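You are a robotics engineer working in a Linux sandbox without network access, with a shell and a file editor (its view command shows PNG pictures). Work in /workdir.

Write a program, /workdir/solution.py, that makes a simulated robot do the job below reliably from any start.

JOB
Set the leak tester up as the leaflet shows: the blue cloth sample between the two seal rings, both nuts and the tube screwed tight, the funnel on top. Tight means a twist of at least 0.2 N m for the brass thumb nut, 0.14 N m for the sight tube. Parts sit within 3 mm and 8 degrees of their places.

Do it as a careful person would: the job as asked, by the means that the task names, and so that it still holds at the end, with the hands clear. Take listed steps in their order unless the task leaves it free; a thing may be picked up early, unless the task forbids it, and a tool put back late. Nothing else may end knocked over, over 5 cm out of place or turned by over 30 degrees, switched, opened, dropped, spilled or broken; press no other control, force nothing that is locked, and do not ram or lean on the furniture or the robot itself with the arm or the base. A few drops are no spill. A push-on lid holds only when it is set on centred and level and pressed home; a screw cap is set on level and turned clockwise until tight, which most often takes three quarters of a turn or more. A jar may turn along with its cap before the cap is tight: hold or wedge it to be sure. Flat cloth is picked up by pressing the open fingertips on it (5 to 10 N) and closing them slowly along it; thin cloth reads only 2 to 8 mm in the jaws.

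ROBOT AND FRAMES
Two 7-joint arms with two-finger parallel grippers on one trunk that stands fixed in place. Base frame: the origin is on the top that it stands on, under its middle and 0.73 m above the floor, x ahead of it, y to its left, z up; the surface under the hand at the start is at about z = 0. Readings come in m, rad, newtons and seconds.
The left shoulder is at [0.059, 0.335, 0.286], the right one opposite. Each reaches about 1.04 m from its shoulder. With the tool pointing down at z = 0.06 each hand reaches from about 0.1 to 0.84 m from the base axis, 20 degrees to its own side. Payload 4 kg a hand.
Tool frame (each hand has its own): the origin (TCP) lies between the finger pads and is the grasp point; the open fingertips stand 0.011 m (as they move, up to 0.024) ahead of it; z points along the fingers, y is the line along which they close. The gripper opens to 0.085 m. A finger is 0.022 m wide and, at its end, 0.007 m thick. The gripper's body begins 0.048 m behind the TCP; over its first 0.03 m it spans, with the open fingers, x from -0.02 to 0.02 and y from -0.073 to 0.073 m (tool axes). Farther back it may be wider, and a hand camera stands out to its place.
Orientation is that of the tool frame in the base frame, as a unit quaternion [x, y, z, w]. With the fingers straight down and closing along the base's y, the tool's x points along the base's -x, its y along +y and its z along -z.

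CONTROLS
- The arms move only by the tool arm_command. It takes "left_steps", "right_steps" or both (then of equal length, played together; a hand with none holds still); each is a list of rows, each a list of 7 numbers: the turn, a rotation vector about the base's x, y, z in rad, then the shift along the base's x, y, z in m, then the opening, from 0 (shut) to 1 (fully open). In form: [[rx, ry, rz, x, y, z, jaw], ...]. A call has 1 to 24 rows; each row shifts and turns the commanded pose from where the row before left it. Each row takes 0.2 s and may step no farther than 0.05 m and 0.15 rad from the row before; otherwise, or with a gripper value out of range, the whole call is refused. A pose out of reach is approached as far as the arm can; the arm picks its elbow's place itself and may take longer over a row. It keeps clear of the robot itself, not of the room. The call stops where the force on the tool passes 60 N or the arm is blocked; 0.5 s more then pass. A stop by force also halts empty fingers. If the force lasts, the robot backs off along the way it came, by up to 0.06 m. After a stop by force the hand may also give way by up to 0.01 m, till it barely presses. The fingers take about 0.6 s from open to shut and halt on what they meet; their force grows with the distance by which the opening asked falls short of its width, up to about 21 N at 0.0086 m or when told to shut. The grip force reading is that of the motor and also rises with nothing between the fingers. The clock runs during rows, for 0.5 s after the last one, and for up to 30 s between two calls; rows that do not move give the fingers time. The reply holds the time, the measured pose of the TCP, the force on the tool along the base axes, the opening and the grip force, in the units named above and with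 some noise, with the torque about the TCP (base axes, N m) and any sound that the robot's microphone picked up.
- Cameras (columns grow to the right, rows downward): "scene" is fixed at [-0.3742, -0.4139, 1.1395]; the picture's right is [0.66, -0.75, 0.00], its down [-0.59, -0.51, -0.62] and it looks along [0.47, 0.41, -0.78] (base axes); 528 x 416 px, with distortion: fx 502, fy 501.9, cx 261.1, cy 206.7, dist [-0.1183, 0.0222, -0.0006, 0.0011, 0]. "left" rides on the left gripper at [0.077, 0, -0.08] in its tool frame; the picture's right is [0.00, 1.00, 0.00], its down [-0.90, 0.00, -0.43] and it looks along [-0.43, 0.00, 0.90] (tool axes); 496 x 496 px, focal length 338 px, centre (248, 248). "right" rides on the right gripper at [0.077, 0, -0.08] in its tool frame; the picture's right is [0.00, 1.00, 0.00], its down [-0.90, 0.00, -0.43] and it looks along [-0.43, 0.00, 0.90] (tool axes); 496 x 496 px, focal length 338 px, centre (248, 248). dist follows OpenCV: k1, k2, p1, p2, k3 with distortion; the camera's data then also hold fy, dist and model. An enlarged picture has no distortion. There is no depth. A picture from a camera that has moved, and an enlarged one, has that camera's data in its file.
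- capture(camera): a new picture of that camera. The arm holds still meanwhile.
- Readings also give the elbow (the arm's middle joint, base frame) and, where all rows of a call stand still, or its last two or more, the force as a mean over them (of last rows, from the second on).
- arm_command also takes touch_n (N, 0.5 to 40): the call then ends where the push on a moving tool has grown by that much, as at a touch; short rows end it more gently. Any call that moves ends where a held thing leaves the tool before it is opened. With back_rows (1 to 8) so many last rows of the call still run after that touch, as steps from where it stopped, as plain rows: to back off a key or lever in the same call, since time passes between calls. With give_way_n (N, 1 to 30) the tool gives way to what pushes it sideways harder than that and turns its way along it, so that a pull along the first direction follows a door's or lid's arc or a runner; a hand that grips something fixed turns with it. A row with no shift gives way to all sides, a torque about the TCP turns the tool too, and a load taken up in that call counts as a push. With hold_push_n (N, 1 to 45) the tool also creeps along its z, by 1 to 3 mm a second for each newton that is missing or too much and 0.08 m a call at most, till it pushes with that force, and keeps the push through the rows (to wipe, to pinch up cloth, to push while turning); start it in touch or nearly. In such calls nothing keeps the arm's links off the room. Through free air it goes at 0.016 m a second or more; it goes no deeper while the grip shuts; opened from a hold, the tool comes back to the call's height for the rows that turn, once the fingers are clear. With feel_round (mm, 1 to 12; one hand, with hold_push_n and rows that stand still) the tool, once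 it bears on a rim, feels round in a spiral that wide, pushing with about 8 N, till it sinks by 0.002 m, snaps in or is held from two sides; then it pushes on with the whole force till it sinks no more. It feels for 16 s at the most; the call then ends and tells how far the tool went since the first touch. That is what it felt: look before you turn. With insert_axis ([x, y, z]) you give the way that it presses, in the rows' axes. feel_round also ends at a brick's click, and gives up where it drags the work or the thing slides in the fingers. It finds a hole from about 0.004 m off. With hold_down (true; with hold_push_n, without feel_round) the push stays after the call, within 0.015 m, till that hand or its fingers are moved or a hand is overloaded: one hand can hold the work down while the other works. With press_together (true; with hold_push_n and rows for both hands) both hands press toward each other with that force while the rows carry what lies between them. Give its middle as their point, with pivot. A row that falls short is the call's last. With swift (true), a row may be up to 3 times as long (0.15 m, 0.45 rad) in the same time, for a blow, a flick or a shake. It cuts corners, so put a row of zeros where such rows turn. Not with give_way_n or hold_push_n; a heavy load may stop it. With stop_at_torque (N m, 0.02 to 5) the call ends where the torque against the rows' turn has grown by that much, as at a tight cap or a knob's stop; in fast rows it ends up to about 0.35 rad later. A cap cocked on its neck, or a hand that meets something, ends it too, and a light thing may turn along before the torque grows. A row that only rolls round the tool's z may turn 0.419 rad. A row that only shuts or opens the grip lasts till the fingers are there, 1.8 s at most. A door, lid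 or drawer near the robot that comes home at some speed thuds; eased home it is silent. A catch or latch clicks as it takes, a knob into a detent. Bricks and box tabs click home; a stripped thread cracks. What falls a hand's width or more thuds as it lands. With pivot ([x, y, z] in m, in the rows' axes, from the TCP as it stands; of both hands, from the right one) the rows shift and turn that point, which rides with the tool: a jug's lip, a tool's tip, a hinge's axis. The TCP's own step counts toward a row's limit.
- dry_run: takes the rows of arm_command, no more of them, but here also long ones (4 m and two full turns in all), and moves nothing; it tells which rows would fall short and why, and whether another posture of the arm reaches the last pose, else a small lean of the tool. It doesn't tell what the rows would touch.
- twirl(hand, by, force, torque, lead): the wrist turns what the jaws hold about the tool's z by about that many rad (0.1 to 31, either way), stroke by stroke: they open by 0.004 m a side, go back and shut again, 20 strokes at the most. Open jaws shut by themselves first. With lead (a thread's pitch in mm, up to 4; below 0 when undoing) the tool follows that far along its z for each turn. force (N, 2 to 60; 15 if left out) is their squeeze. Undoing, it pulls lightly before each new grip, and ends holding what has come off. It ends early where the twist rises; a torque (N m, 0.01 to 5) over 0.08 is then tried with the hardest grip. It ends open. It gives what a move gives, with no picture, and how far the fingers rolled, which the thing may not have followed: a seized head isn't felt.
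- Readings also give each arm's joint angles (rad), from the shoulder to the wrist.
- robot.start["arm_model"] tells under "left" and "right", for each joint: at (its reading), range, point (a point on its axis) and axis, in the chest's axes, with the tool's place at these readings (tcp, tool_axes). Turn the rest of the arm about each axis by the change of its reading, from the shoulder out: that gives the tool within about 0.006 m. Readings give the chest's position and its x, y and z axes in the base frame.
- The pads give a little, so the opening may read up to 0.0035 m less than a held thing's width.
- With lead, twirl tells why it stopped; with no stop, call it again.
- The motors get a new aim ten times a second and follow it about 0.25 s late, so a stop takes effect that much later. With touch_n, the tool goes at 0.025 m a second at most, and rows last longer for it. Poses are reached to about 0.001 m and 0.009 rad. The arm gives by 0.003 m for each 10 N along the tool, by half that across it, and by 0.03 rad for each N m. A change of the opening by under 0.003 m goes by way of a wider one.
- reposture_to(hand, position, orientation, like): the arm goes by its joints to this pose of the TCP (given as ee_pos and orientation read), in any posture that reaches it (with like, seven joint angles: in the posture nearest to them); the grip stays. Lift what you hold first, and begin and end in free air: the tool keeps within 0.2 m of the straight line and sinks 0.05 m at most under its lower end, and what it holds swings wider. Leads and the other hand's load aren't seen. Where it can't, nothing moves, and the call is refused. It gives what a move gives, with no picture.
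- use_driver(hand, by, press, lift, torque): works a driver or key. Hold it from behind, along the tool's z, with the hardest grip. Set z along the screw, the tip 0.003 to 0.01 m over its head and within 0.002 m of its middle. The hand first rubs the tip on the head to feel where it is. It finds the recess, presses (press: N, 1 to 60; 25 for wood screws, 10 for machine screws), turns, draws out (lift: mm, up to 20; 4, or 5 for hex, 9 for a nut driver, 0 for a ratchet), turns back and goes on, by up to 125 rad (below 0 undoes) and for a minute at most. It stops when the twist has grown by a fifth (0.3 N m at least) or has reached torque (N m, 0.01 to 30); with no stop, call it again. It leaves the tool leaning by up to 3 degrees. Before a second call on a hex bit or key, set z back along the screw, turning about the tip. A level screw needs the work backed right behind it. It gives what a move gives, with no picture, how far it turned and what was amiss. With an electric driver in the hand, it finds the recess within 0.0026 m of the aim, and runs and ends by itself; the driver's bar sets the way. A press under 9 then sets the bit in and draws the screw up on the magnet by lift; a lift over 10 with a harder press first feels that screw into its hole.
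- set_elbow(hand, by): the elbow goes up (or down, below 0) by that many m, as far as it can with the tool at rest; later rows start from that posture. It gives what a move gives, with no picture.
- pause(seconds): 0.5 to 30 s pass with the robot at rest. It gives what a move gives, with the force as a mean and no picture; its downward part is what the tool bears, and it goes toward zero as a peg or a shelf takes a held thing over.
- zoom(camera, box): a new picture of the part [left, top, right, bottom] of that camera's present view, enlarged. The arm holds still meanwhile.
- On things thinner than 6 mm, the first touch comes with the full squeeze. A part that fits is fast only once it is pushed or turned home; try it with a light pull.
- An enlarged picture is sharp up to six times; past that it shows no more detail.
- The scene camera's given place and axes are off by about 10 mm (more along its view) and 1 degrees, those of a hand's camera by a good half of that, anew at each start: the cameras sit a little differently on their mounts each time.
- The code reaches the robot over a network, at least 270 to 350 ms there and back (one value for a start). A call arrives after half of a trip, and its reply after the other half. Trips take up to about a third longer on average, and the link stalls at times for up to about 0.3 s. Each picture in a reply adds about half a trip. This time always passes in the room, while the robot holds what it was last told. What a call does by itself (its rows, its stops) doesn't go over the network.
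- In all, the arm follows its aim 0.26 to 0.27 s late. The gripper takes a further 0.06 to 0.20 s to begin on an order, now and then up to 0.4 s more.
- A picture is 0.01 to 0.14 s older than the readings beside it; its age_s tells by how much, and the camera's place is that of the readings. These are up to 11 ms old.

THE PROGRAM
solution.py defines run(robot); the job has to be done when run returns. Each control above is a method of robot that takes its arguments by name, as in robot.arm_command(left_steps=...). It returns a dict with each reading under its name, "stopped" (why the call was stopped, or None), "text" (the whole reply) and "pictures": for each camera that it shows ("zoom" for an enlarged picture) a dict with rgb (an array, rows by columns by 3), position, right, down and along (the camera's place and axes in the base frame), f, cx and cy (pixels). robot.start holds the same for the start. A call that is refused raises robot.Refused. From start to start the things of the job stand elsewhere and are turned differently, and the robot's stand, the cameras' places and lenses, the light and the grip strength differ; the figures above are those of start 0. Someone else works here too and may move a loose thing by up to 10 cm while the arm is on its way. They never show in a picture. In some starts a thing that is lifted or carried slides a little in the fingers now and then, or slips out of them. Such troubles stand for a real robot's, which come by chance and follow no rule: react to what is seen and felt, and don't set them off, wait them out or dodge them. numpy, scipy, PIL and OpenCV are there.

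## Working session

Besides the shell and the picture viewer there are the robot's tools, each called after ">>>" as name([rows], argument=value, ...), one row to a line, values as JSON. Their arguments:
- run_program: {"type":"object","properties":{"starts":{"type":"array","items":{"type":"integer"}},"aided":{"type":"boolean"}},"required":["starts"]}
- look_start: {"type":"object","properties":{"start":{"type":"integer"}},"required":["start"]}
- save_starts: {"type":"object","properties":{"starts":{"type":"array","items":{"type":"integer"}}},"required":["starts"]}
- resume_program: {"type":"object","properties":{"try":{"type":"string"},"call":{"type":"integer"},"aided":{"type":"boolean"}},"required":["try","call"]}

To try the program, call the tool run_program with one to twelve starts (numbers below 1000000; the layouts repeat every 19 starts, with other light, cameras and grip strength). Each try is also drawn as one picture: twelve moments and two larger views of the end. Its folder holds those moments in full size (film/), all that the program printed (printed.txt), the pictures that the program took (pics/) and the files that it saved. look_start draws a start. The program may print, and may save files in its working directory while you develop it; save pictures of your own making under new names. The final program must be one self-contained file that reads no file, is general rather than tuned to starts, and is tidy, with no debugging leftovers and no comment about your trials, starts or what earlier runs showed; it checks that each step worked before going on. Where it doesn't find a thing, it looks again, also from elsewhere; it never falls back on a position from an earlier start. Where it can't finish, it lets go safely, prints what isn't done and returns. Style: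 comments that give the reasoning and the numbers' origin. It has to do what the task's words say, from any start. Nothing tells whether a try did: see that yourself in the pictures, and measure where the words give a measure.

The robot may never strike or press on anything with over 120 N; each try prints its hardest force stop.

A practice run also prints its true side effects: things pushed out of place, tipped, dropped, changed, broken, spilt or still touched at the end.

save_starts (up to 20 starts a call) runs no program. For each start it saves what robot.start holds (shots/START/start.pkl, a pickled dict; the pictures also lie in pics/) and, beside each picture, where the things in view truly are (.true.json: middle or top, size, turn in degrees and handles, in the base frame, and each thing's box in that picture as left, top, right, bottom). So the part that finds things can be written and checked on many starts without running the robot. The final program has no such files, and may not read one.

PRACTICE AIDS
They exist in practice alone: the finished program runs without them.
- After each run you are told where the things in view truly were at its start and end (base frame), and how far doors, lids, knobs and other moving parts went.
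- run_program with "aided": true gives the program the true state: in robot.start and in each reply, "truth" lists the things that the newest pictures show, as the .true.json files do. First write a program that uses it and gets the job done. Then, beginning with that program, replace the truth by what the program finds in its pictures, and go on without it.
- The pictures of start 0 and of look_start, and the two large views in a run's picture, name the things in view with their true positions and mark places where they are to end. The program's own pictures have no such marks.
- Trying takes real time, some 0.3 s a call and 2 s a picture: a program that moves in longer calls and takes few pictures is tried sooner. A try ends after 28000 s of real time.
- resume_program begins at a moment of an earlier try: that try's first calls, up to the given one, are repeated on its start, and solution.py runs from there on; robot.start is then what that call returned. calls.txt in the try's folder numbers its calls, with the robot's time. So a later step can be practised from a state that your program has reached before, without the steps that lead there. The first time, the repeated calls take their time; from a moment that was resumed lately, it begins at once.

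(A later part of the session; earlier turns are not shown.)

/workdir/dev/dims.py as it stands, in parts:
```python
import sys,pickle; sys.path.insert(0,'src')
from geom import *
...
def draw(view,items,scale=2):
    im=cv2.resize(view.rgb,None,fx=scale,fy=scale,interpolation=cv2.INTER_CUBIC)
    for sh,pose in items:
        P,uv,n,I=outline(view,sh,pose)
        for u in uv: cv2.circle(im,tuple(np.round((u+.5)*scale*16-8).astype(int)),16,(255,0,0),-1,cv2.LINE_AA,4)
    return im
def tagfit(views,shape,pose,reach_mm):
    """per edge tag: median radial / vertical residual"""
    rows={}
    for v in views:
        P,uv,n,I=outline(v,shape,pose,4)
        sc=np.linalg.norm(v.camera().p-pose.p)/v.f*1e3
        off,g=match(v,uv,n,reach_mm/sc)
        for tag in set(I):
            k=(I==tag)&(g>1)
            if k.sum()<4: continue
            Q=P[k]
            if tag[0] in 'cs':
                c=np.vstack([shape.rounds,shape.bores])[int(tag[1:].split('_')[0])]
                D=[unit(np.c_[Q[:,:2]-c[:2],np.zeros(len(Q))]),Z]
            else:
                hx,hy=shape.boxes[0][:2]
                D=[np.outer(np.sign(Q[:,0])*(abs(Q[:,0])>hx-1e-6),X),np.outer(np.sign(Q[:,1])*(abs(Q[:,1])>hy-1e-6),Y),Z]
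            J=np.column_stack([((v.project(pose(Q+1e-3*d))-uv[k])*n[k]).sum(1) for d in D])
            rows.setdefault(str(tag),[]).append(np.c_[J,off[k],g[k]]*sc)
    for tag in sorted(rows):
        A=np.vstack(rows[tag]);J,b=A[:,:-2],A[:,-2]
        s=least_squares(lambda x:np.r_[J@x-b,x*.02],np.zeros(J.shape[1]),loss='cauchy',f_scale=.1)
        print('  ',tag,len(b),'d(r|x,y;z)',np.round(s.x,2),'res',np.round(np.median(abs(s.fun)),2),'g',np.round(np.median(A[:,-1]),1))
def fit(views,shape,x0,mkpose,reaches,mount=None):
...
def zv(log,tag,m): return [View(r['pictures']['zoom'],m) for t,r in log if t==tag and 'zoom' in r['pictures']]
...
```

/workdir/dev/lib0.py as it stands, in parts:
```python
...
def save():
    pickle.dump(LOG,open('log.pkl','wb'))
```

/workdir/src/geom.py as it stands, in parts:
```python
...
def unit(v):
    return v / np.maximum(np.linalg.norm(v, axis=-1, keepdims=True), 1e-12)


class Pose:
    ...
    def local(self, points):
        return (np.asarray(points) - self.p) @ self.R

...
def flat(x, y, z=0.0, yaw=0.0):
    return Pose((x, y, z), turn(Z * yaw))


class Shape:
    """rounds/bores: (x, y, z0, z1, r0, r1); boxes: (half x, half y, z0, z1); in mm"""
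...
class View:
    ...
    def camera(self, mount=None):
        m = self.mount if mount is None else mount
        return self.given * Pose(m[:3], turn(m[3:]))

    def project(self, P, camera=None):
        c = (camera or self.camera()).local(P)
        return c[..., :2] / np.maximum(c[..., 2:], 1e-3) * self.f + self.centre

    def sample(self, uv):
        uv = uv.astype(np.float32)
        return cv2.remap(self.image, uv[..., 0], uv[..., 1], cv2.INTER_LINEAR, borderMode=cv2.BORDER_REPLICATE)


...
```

View /workdir/v/a.png

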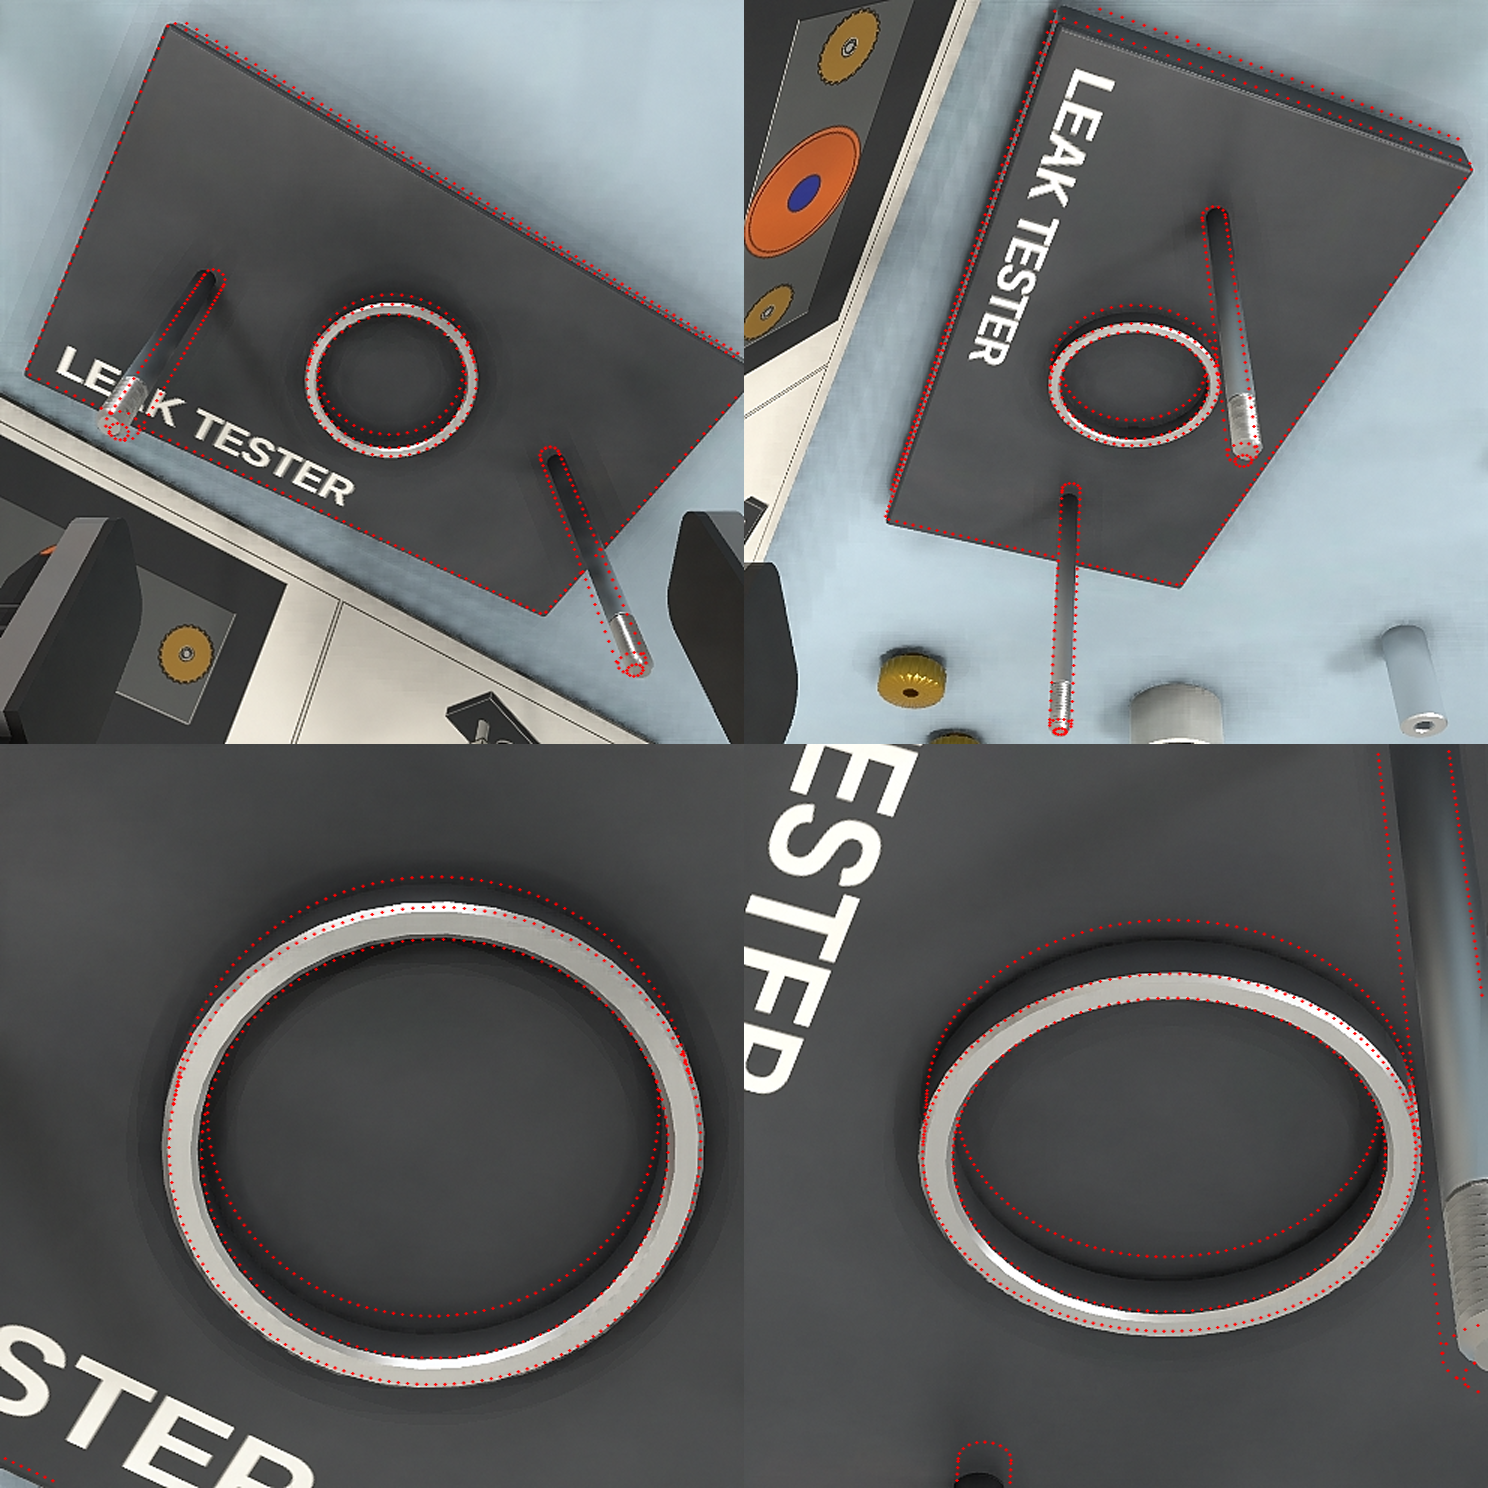

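```bash
cd /workdir; sed -i 's/D=\[unit(np.c_\[Q\[:,:2\]-c\[:2\],np.zeros(len(Q))\]),Z\]/D=[unit(np.c_[Q[:,:2]-c[:2],np.zeros(len(Q))]),Z]+([X,Y] if c[0] else [])/' dev/dims.py; cat > dev/d2.py <<'EOF'
import sys; sys.path.insert(0,'dev')
from dims import *
log=pickle.load(open('runs/004_start0/log.pkl','rb'));log3=pickle.load(open('runs/003_start0/log.pkl','rb'))
m=np.array([-4.58,1.17,-2.2,0.12,-4.71,7.59])/1e3
V=zv(log,'basez',m);VR=zv(log,'ring',m)
S=57
sh=Shape(boxes=[(95,55,3,15)],rounds=[(0,0,15,20.5,24.7,24.7),(S,0,15,96,3,3),(-S,0,15,96,3,3),(S,0,96,98,3,1.7),(-S,0,96,98,3,1.7)],bores=[(0,0,15,20.5,21.8,21.8)])
pose=fit(V+VR,sh,[.388,.1243,np.radians(94)],lambda x:flat(x[0],x[1],0,x[2]),[3,2,1,.7,.7],m)
tagfit(V+VR,sh,pose,1.5)
Image.fromarray(np.hstack([draw(W[i],[(sh,pose)],1.5) for W,i in ((V,4),(VR,7))])).save('v/a.png')
EOF
python3 dev/d2.py
```

```text
fit [ 3.88100e+02  1.24300e+02  1.64247e+03 -4.76000e+00  1.83000e+00
 -3.63000e+00  1.53000e+00 -4.25000e+00  8.73000e+00] med 0.179
   b15 2959 d(r|x,y;z) [ 0.09  0.01 -0.45] res 0.1 g 20.8
   b3 855 d(r|x,y;z) [0.11 0.17 1.86] res 0.06 g 15.7
   c0_15.0 1230 d(r|x,y;z) [-0.29 -0.38] res 0.29 g 11.2
   c0_20.5 2809 d(r|x,y;z) [0.14 0.15] res 0.16 g 15.2
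   c1_15.0 97 d(r|x,y;z) [-0.14  0.81 -0.47 -1.03] res 0.36 g 0.9
   c1_96.0 75 d(r|x,y;z) [-0.14 -1.11  0.44 -0.27] res 0.64 g 8.7
   c2_15.0 50 d(r|x,y;z) [ 0.15  0.01 -0.08  0.35] res 0.74 g 2.6
   c2_96.0 117 d(r|x,y;z) [ 0.01  0.15 -0.35  0.06] res 0.65 g 3.3
   c3_98.0 95 d(r|x,y;z) [-0.    0.04 -0.04 -0.  ] res 0.54 g 8.1
   c4_98.0 116 d(r|x,y;z) [-0.21  0.13  0.43 -0.11] res 0.58 g 5.6
   c5_15.0 1480 d(r|x,y;z) [ 0.56 -0.45] res 0.41 g 9.9
   c5_20.5 2484 d(r|x,y;z) [0.1  0.03] res 0.12 g 15.8
   s0 174 d(r|x,y;z) [-0.02  0.  ] res 0.33 g 12.4
   s1 747 d(r|x,y;z) [-0.08  0.    0.89 -0.11] res 0.66 g 6.3
   s2 924 d(r|x,y;z) [ 0.06  0.   -0.04 -0.14] res 0.57 g 1.5
```

View /workdir/v/a.png

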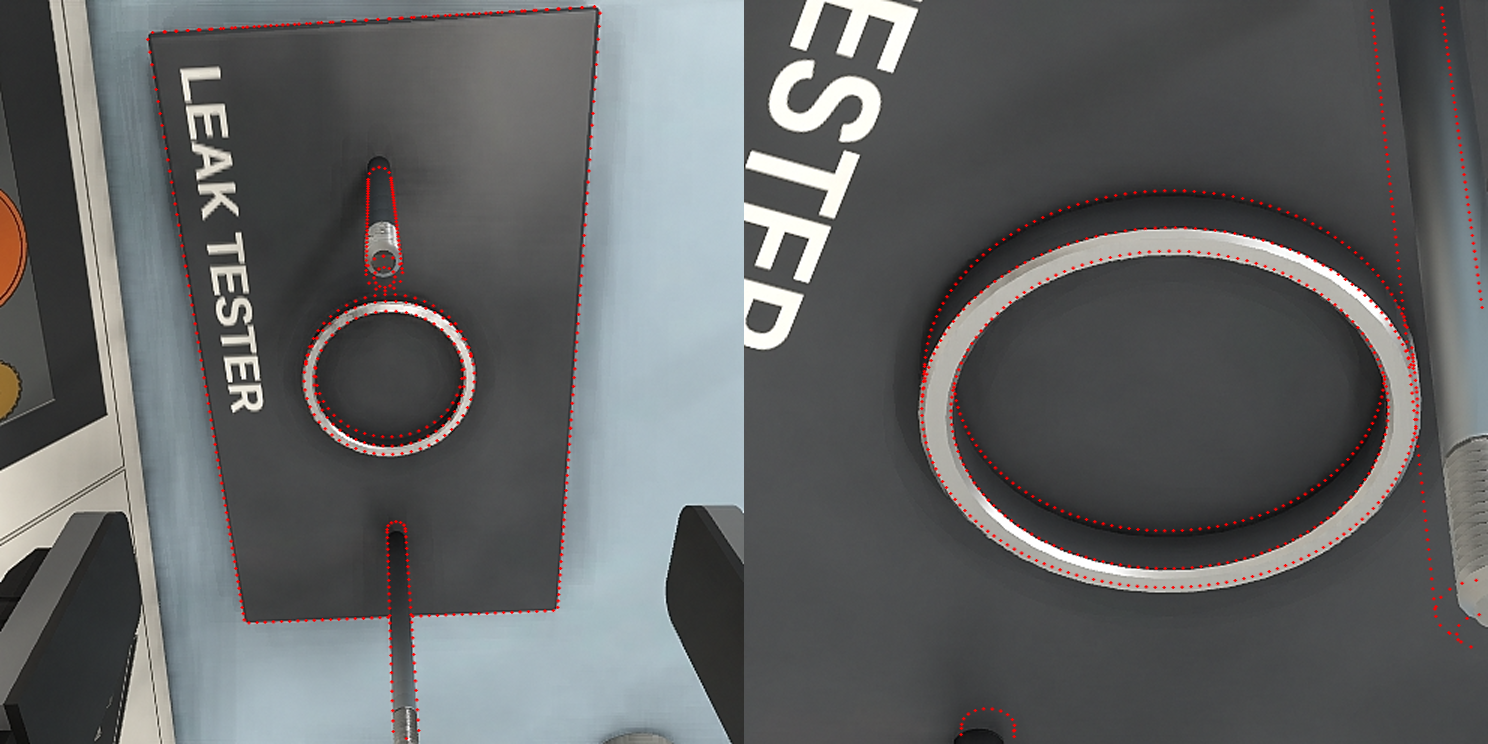

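```bash
cd /workdir; cat > dev/d2.py <<'EOF'
import sys; sys.path.insert(0,'dev')
from dims import *
np.set_printoptions(suppress=True)
log=pickle.load(open('runs/004_start0/log.pkl','rb'));log3=pickle.load(open('runs/003_start0/log.pkl','rb'))
m=np.array([-4.58,1.17,-2.2,0.12,-4.71,7.59])/1e3
V=zv(log,'basez',m);VR=zv(log,'ring',m)
S=60
sh=Shape(boxes=[(95,55,4.5,14.5)],rounds=[(0,0,15,20.4,24.9,24.9),(S,0,15,96,3,3),(-S,0,15,96,3,3),(S,0,96,98,3,1.7),(-S,0,96,98,3,1.7)],bores=[(0,0,15,20.4,21.9,21.9)])
F=lambda x:flat(x[0],x[1],0,x[2])
pose=fit(V+VR,sh,[.388,.1243,np.radians(94)],F,[3,2,1,.7,.7],m)
tagfit(V+VR,sh,pose,1.)
ims=[draw(V[2],[(sh,pose)],1.25)]
F2=lambda x:flat(x[0],x[1],0,0)
for name,W,sh,x0,f in [
 ('nut',zv(log,'nutz',m),Shape(rounds=[(0,0,4,14,13,13),(0,0,0,4,7,7)],bores=[(0,0,0,14,3.2,3.2)]),[.396,.327],F2),
 ('splate',zv(log,'splatez',m),Shape(boxes=[(75,28,0,9)],rounds=[(0,0,9,21,19.5,19.5)],bores=[(0,0,9,21,15.5,15.5),(0,0,0,9,12,12),(60,0,0,9,3.7,3.7),(-60,0,0,9,3.7,3.7)]),[.374,.485,np.radians(-25)],F),
 ('pplate',zv(log,'pplatez',m),Shape(boxes=[(75,28,0,9)],rounds=[(a*17.7,b*17.7,9,21,2,2) for a in(-1,1) for b in (-1,1)],bores=[(0,0,0,9,16,16),(60,0,0,9,3.7,3.7),(-60,0,0,9,3.7,3.7)]),[.139,.47,np.radians(-140)],F),
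 ('cup',zv(log3,'cupz',m)[:1],Shape(rounds=[(0,0,0,26,20,20)],bores=[(0,0,3,26,17,17)]),[.279,.314],F2),
 ('post',zv(log3,'postz',m),Shape(rounds=[(0,0,0,40,9,9)],bores=[(0,0,0,40,4,4)]),[.239,.094],F2)]:
    print(name);pose=fit(W,sh,x0,f,[3,2,1,.7]);tagfit(W,sh,pose,1.5);ims.append(draw(W[-1],[(sh,pose)],1.25))
Image.fromarray(np.vstack([np.hstack(ims[:3]),np.hstack(ims[3:])])).save('v/a.png')
EOF
python3 dev/d2.py
```

```text
fit [ 388.08  124.36 1638.89   -4.61    1.47   -3.26    0.55   -4.65   12.01] med 0.135
   b14 2953 d(r|x,y;z) [ 0.06  0.   -0.19] res 0.08 g 21.0
   b4 858 d(r|x,y;z) [0.09 0.1  0.27] res 0.06 g 16.1
   c0_15.0 1236 d(r|x,y;z) [-0.34 -0.33] res 0.21 g 7.1
   c0_20.4 2839 d(r|x,y;z) [-0.02  0.07] res 0.13 g 14.8
   c1_15.0 94 d(r|x,y;z) [-0.19  0.21  0.12 -0.04] res 0.08 g 8.8
   c1_96.0 84 d(r|x,y;z) [ 0.07 -0.01  0.02  0.04] res 0.29 g 10.2
   c2_15.0 61 d(r|x,y;z) [-0.12  0.59 -0.07 -0.02] res 0.05 g 10.7
   c2_96.0 156 d(r|x,y;z) [ 0.04  0.08  0.07 -0.05] res 0.22 g 9.1
   c3_98.0 93 d(r|x,y;z) [ 0.2   0.13  0.21 -0.1 ] res 0.24 g 11.0
   c4_98.0 132 d(r|x,y;z) [ 0.22  0.38  0.02 -0.07] res 0.11 g 17.4
   c5_15.0 1486 d(r|x,y;z) [0.23 0.05] res 0.27 g 7.5
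   c5_20.4 2497 d(r|x,y;z) [-0.01 -0.07] res 0.11 g 15.8
   s0 170 d(r|x,y;z) [0.04 0.  ] res 0.09 g 11.1
   s1 780 d(r|x,y;z) [-0.05 -0.    0.1  -0.04] res 0.11 g 9.6
   s2 1130 d(r|x,y;z) [-0.04 -0.    0.08  0.03] res 0.06 g 6.6
nut
fit [397.04 327.25] med 0.168
   c0_14.0 358 d(r|x,y;z) [ 0.15 -0.13] res 0.23 g 2.8
   c0_4.0 181 d(r|x,y;z) [0.39 0.49] res 0.14 g 2.5
   c2_0.0 7 d(r|x,y;z) [ 3.22 -7.47] res 0.02 g 3.1
   c2_14.0 88 d(r|x,y;z) [0.19 0.09] res 0.05 g 4.2
   s0 84 d(r|x,y;z) [0.85 0.  ] res 0.08 g 3.0
splate
fit [ 375.27  485.43 -433.14] med 0.22
   b0 246 d(r|x,y;z) [ 0.25 -0.07  0.53] res 0.02 g 10.0
   b9 559 d(r|x,y;z) [-0.06 -0.08 -0.25] res 0.06 g 8.0
   c0_21.0 169 d(r|x,y;z) [ 0.48 -0.52] res 0.12 g 9.6
   c0_9.0 81 d(r|x,y;z) [0.31 0.28] res 0.15 g 2.8
   c1_21.0 133 d(r|x,y;z) [ 0.02 -0.55] res 0.11 g 14.3
   c1_9.0 58 d(r|x,y;z) [0.53 0.  ] res 0.11 g 2.6
   c2_0.0 29 d(r|x,y;z) [ 0.55 -0.43] res 0.11 g 5.1
   c2_9.0 60 d(r|x,y;z) [ 0.3  -0.74] res 0.12 g 4.1
   c3_0.0 5 d(r|x,y;z) [-0.1   0.17  0.04  0.4 ] res 0.01 g 4.7
   c3_9.0 31 d(r|x,y;z) [ 0.18 -0.47 -0.11  0.18] res 0.03 g 16.5
   c4_0.0 4 d(r|x,y;z) [-2.53  1.35 -2.3   1.08] res 0.02 g 6.1
   c4_9.0 31 d(r|x,y;z) [ 0.12 -0.76 -0.75  0.35] res 0.04 g 18.7
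   s0 32 d(r|x,y;z) [0.31 0.  ] res 0.1 g 6.8
pplate
fit [  138.7    470.68 -2439.22] med 0.133
   b0 252 d(r|x,y;z) [-0.05 -0.1  -0.08] res 0.34 g 14.7
   b9 1198 d(r|x,y;z) [ 0.54  0.19 -0.96] res 0.06 g 10.5
   c0_21.0 59 d(r|x,y;z) [-0.01  0.21 -0.27  0.33] res 0.14 g 5.6
   c0_9.0 35 d(r|x,y;z) [ 0.17  0.48 -0.22  0.12] res 0.06 g 7.6
   c1_21.0 60 d(r|x,y;z) [-0.04 -0.75  0.1   0.02] res 0.15 g 5.8
   c1_9.0 34 d(r|x,y;z) [ 0.11  0.3  -0.07  0.11] res 0.08 g 8.2
   c2_21.0 59 d(r|x,y;z) [-0.03 -0.9   0.25 -0.14] res 0.08 g 5.8
   c2_9.0 36 d(r|x,y;z) [ 0.12  0.35 -0.2   0.12] res 0.07 g 7.6
   c3_21.0 60 d(r|x,y;z) [-0.05  0.24 -0.24  0.2 ] res 0.23 g 4.8
   c3_9.0 35 d(r|x,y;z) [ 0.08  0.31 -0.12  0.12] res 0.06 g 9.3
   c4_0.0 207 d(r|x,y;z) [0.11 0.07] res 0.25 g 2.4
   c4_9.0 435 d(r|x,y;z) [ 0.09 -0.13] res 0.1 g 10.2
   c5_0.0 7 d(r|x,y;z) [ 2.59 -1.77 -2.97  1.11] res 0.02 g 11.5
   c5_9.0 79 d(r|x,y;z) [ 0.17  0.04  0.17 -0.03] res 0.06 g 19.2
   c6_0.0 11 d(r|x,y;z) [ 0.49 -1.79 -0.43  0.2 ] res 0.01 g 14.4
   c6_9.0 32 d(r|x,y;z) [ 0.2  -0.16 -0.27  0.05] res 0.07 g 34.7
   s0 100 d(r|x,y;z) [ 0.01 -0.    0.1  -0.07] res 0.02 g 5.3
   s1 100 d(r|x,y;z) [-0.01  0.    0.22 -0.03] res 0.03 g 7.2
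   s2 100 d(r|x,y;z) [-0.01 -0.    0.19 -0.08] res 0.02 g 5.6
   s3 100 d(r|x,y;z) [-0.   -0.    0.38 -0.03] res 0.03 g 4.8
cup
fit [279.95 314.6 ] med 0.193
   c0_0.0 101 d(r|x,y;z) [-0.1  -0.55] res 0.11 g 2.2
   c0_26.0 210 d(r|x,y;z) [ 0.5  -0.25] res 0.41 g 6.6
   c1_26.0 179 d(r|x,y;z) [ 0.5  -0.25] res 0.42 g 9.8
   c1_3.0 81 d(r|x,y;z) [-0.56  2.51] res 0.12 g 2.2
   s0 86 d(r|x,y;z) [0.03 0.  ] res 0.04 g 8.1
post
fit [239.57  94.64] med 0.152
   c0_0.0 97 d(r|x,y;z) [-0.24 -0.17] res 0.13 g 1.9
   c0_40.0 185 d(r|x,y;z) [-0.04 -0.12] res 0.11 g 3.1
   c1_40.0 82 d(r|x,y;z) [-0.14  0.08] res 0.2 g 8.0
   s0 260 d(r|x,y;z) [-0.02  0.  ] res 0.14 g 2.2
```

View /workdir/v/a.png

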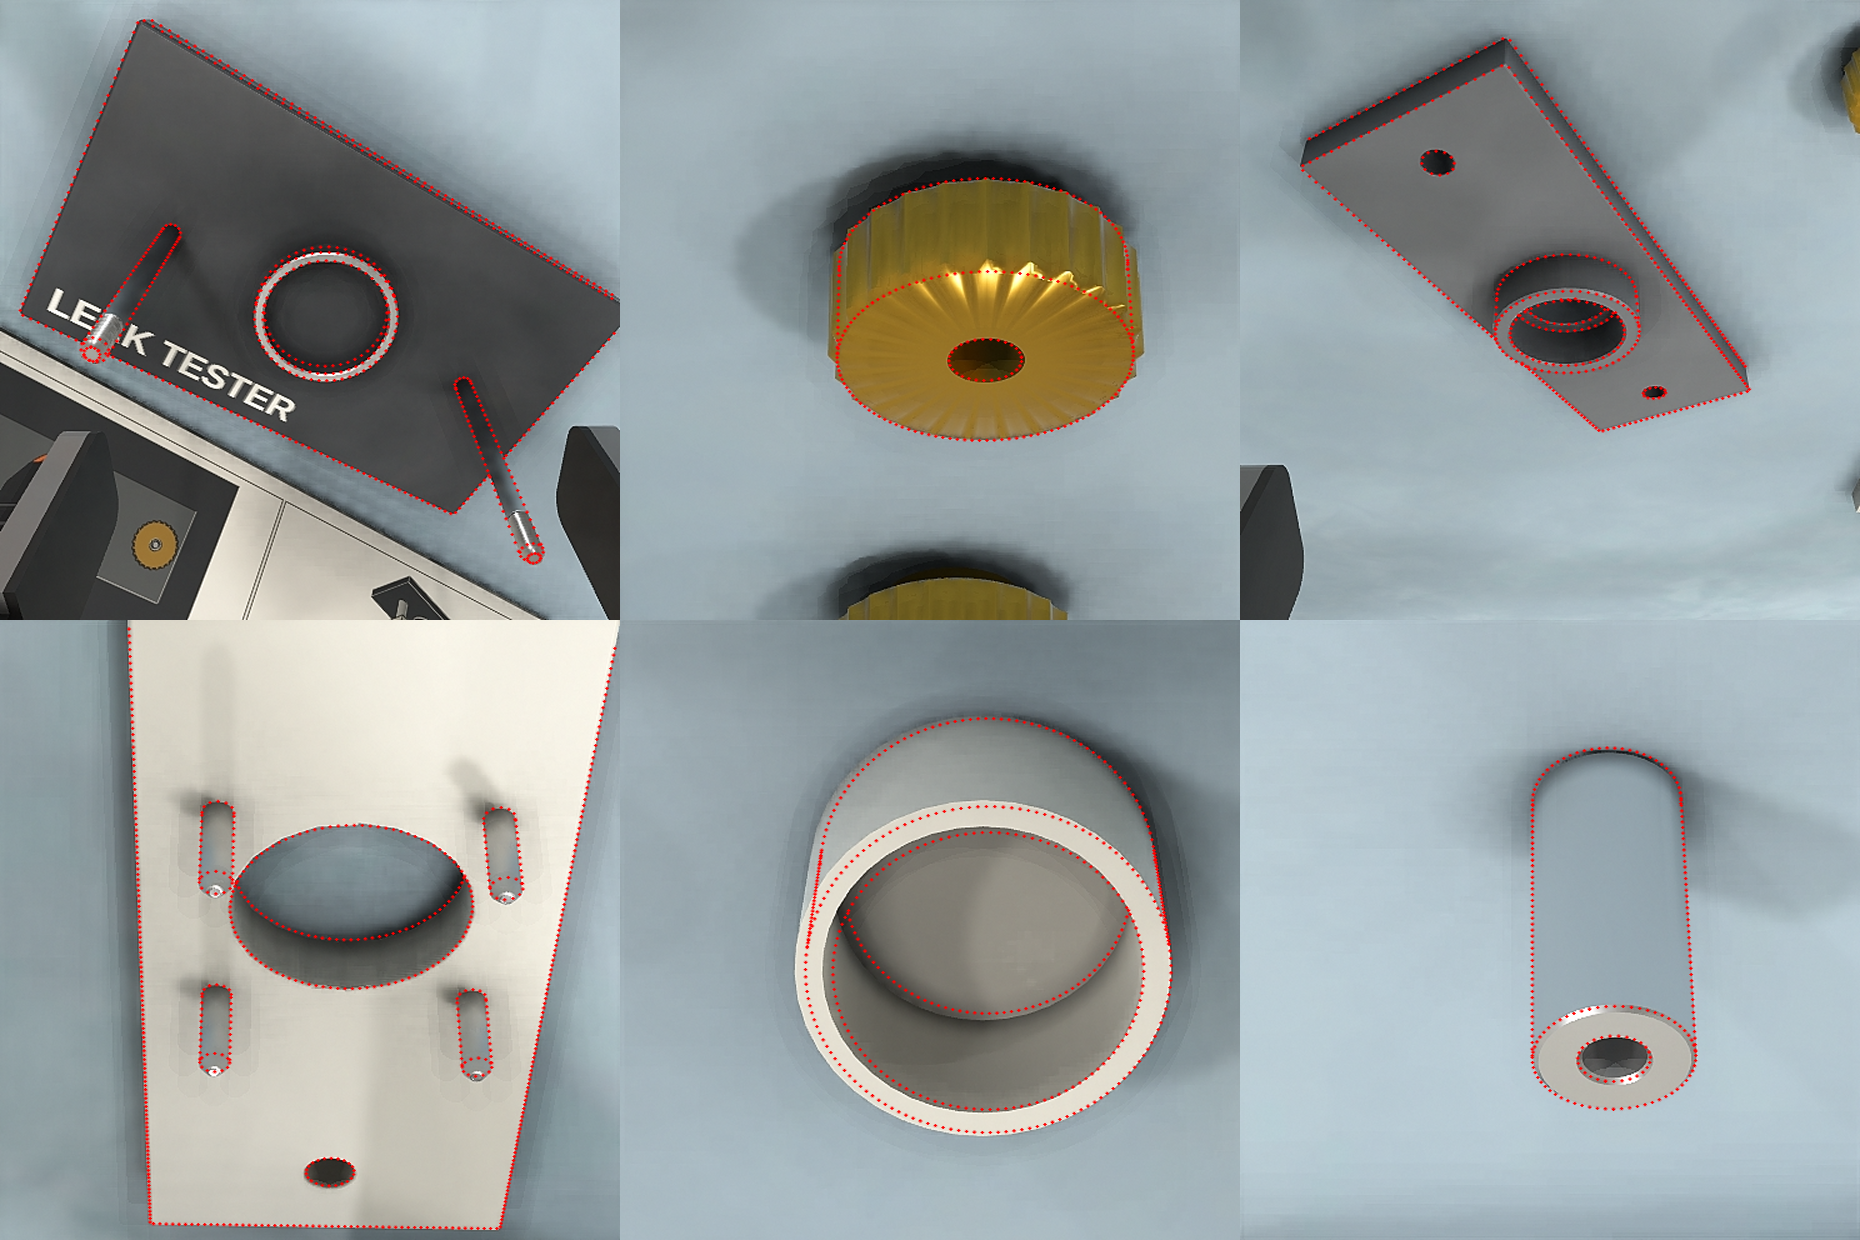

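```bash
cd /workdir
mkdir -p old; cp src/geom.py old/geom.py; sed -i "s/sys.path.insert(0,'src')/sys.path.insert(0,'old')/" dev/dims.py
cat > dev/d3.py <<'EOF'
import sys; sys.path.insert(0,'dev')
from dims import *
np.set_printoptions(suppress=True)
log=pickle.load(open('runs/004_start0/log.pkl','rb'));log3=pickle.load(open('runs/003_start0/log.pkl','rb'))
m=np.array([-4.61,1.47,-3.26,0.55,-4.65,12.01])/1e3
# leaflet face plane from triangulated features
V=[View(r['pictures']['left'],m) for t,r in log if t=='base']
sift=cv2.SIFT_create(3000)
F=[sift.detectAndCompute(cv2.cvtColor(v.rgb,cv2.COLOR_RGB2GRAY),None) for v in V]
def rays(v,uv):
    c=v.camera();return c.p,unit(np.c_[(uv-v.centre-.25)/v.f,np.ones(len(uv))]@c.R.T)
pts=[]
for i in range(len(V)):
  for j in range(i):
    ms=[a for a,b in cv2.BFMatcher().knnMatch(F[i][1],F[j][1],k=2) if a.distance<.65*b.distance]
    if len(ms)<10: continue
    p,d=rays(V[i],np.array([F[i][0][x.queryIdx].pt for x in ms]));q,e=rays(V[j],np.array([F[j][0][x.trainIdx].pt for x in ms]))
    if np.linalg.norm(p-q)<.08: continue
    for a,b in zip(d,e):
        t,r,*_=np.linalg.lstsq(np.c_[a,-b],q-p,rcond=None)
        if len(r) and r[0]<(.0005)**2: pts.append(p+a*t[0])
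L=flat(.564,.198,0,np.radians(-91))
pts=L.local(np.array(pts));pts=pts[(pts[:,2]>.025)&(pts[:,2]<.27)&(abs(pts[:,1])<.11)&(abs(pts[:,0])<.21)]
s=least_squares(lambda x:x[0]+x[1]*pts[:,2]+x[2]*pts[:,0]-pts[:,1],[-.09,.4,0],loss='cauchy',f_scale=.001);print(len(pts),s.x,np.degrees(np.arctan(s.x[1])))
a=np.arctan(s.x[1]);ims=[]
for v in (V[1],View(pickle.load(open('shots/0/start.pkl','rb'))['pictures']['left'],m)):
    u,w=np.meshgrid(np.arange(-240,240,.5)/1e3,np.arange(320,-20,-.5)/1e3)
    P=np.stack([u,s.x[0]+w*np.sin(a)+s.x[2]*u,w*np.cos(a)],-1)
    ims.append(v.sample(v.project(L(P))).astype(np.uint8))
Image.fromarray(np.hstack(ims)).save('v/a.png')
# hand hull
S=[View(r['pictures']['right'],np.zeros(6)) for t,r in log if t=='side'];LP=[r for t,r in log if t=='Lpose']
ims=[]
for k,(v,r) in enumerate(zip(S,LP)):
    T=Pose(r['left_ee_pos'],Rotation.from_quat(r['left_orientation']).as_matrix())
    u,w=np.meshgrid(np.arange(-130,130,.4)/1e3,np.arange(-260,40,.4)/1e3)
    P=np.stack([u,0*u,w] if k==0 else [0*u,u,w],-1)
    im=np.clip(v.sample(v.project(T(P)))*1.5,0,255).astype(np.uint8)
    im[:,25::50]=(255,0,0);im[::50]=(255,0,0);im[650]=(0,255,0);im[:,325]=(0,255,0);ims.append(im)
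Image.fromarray(np.hstack(ims)).save('v/b.png')
EOF
python3 dev/d3.py
```

```text
279 [-0.09878409  0.57391183  0.00285104] 29.852023876514025
```

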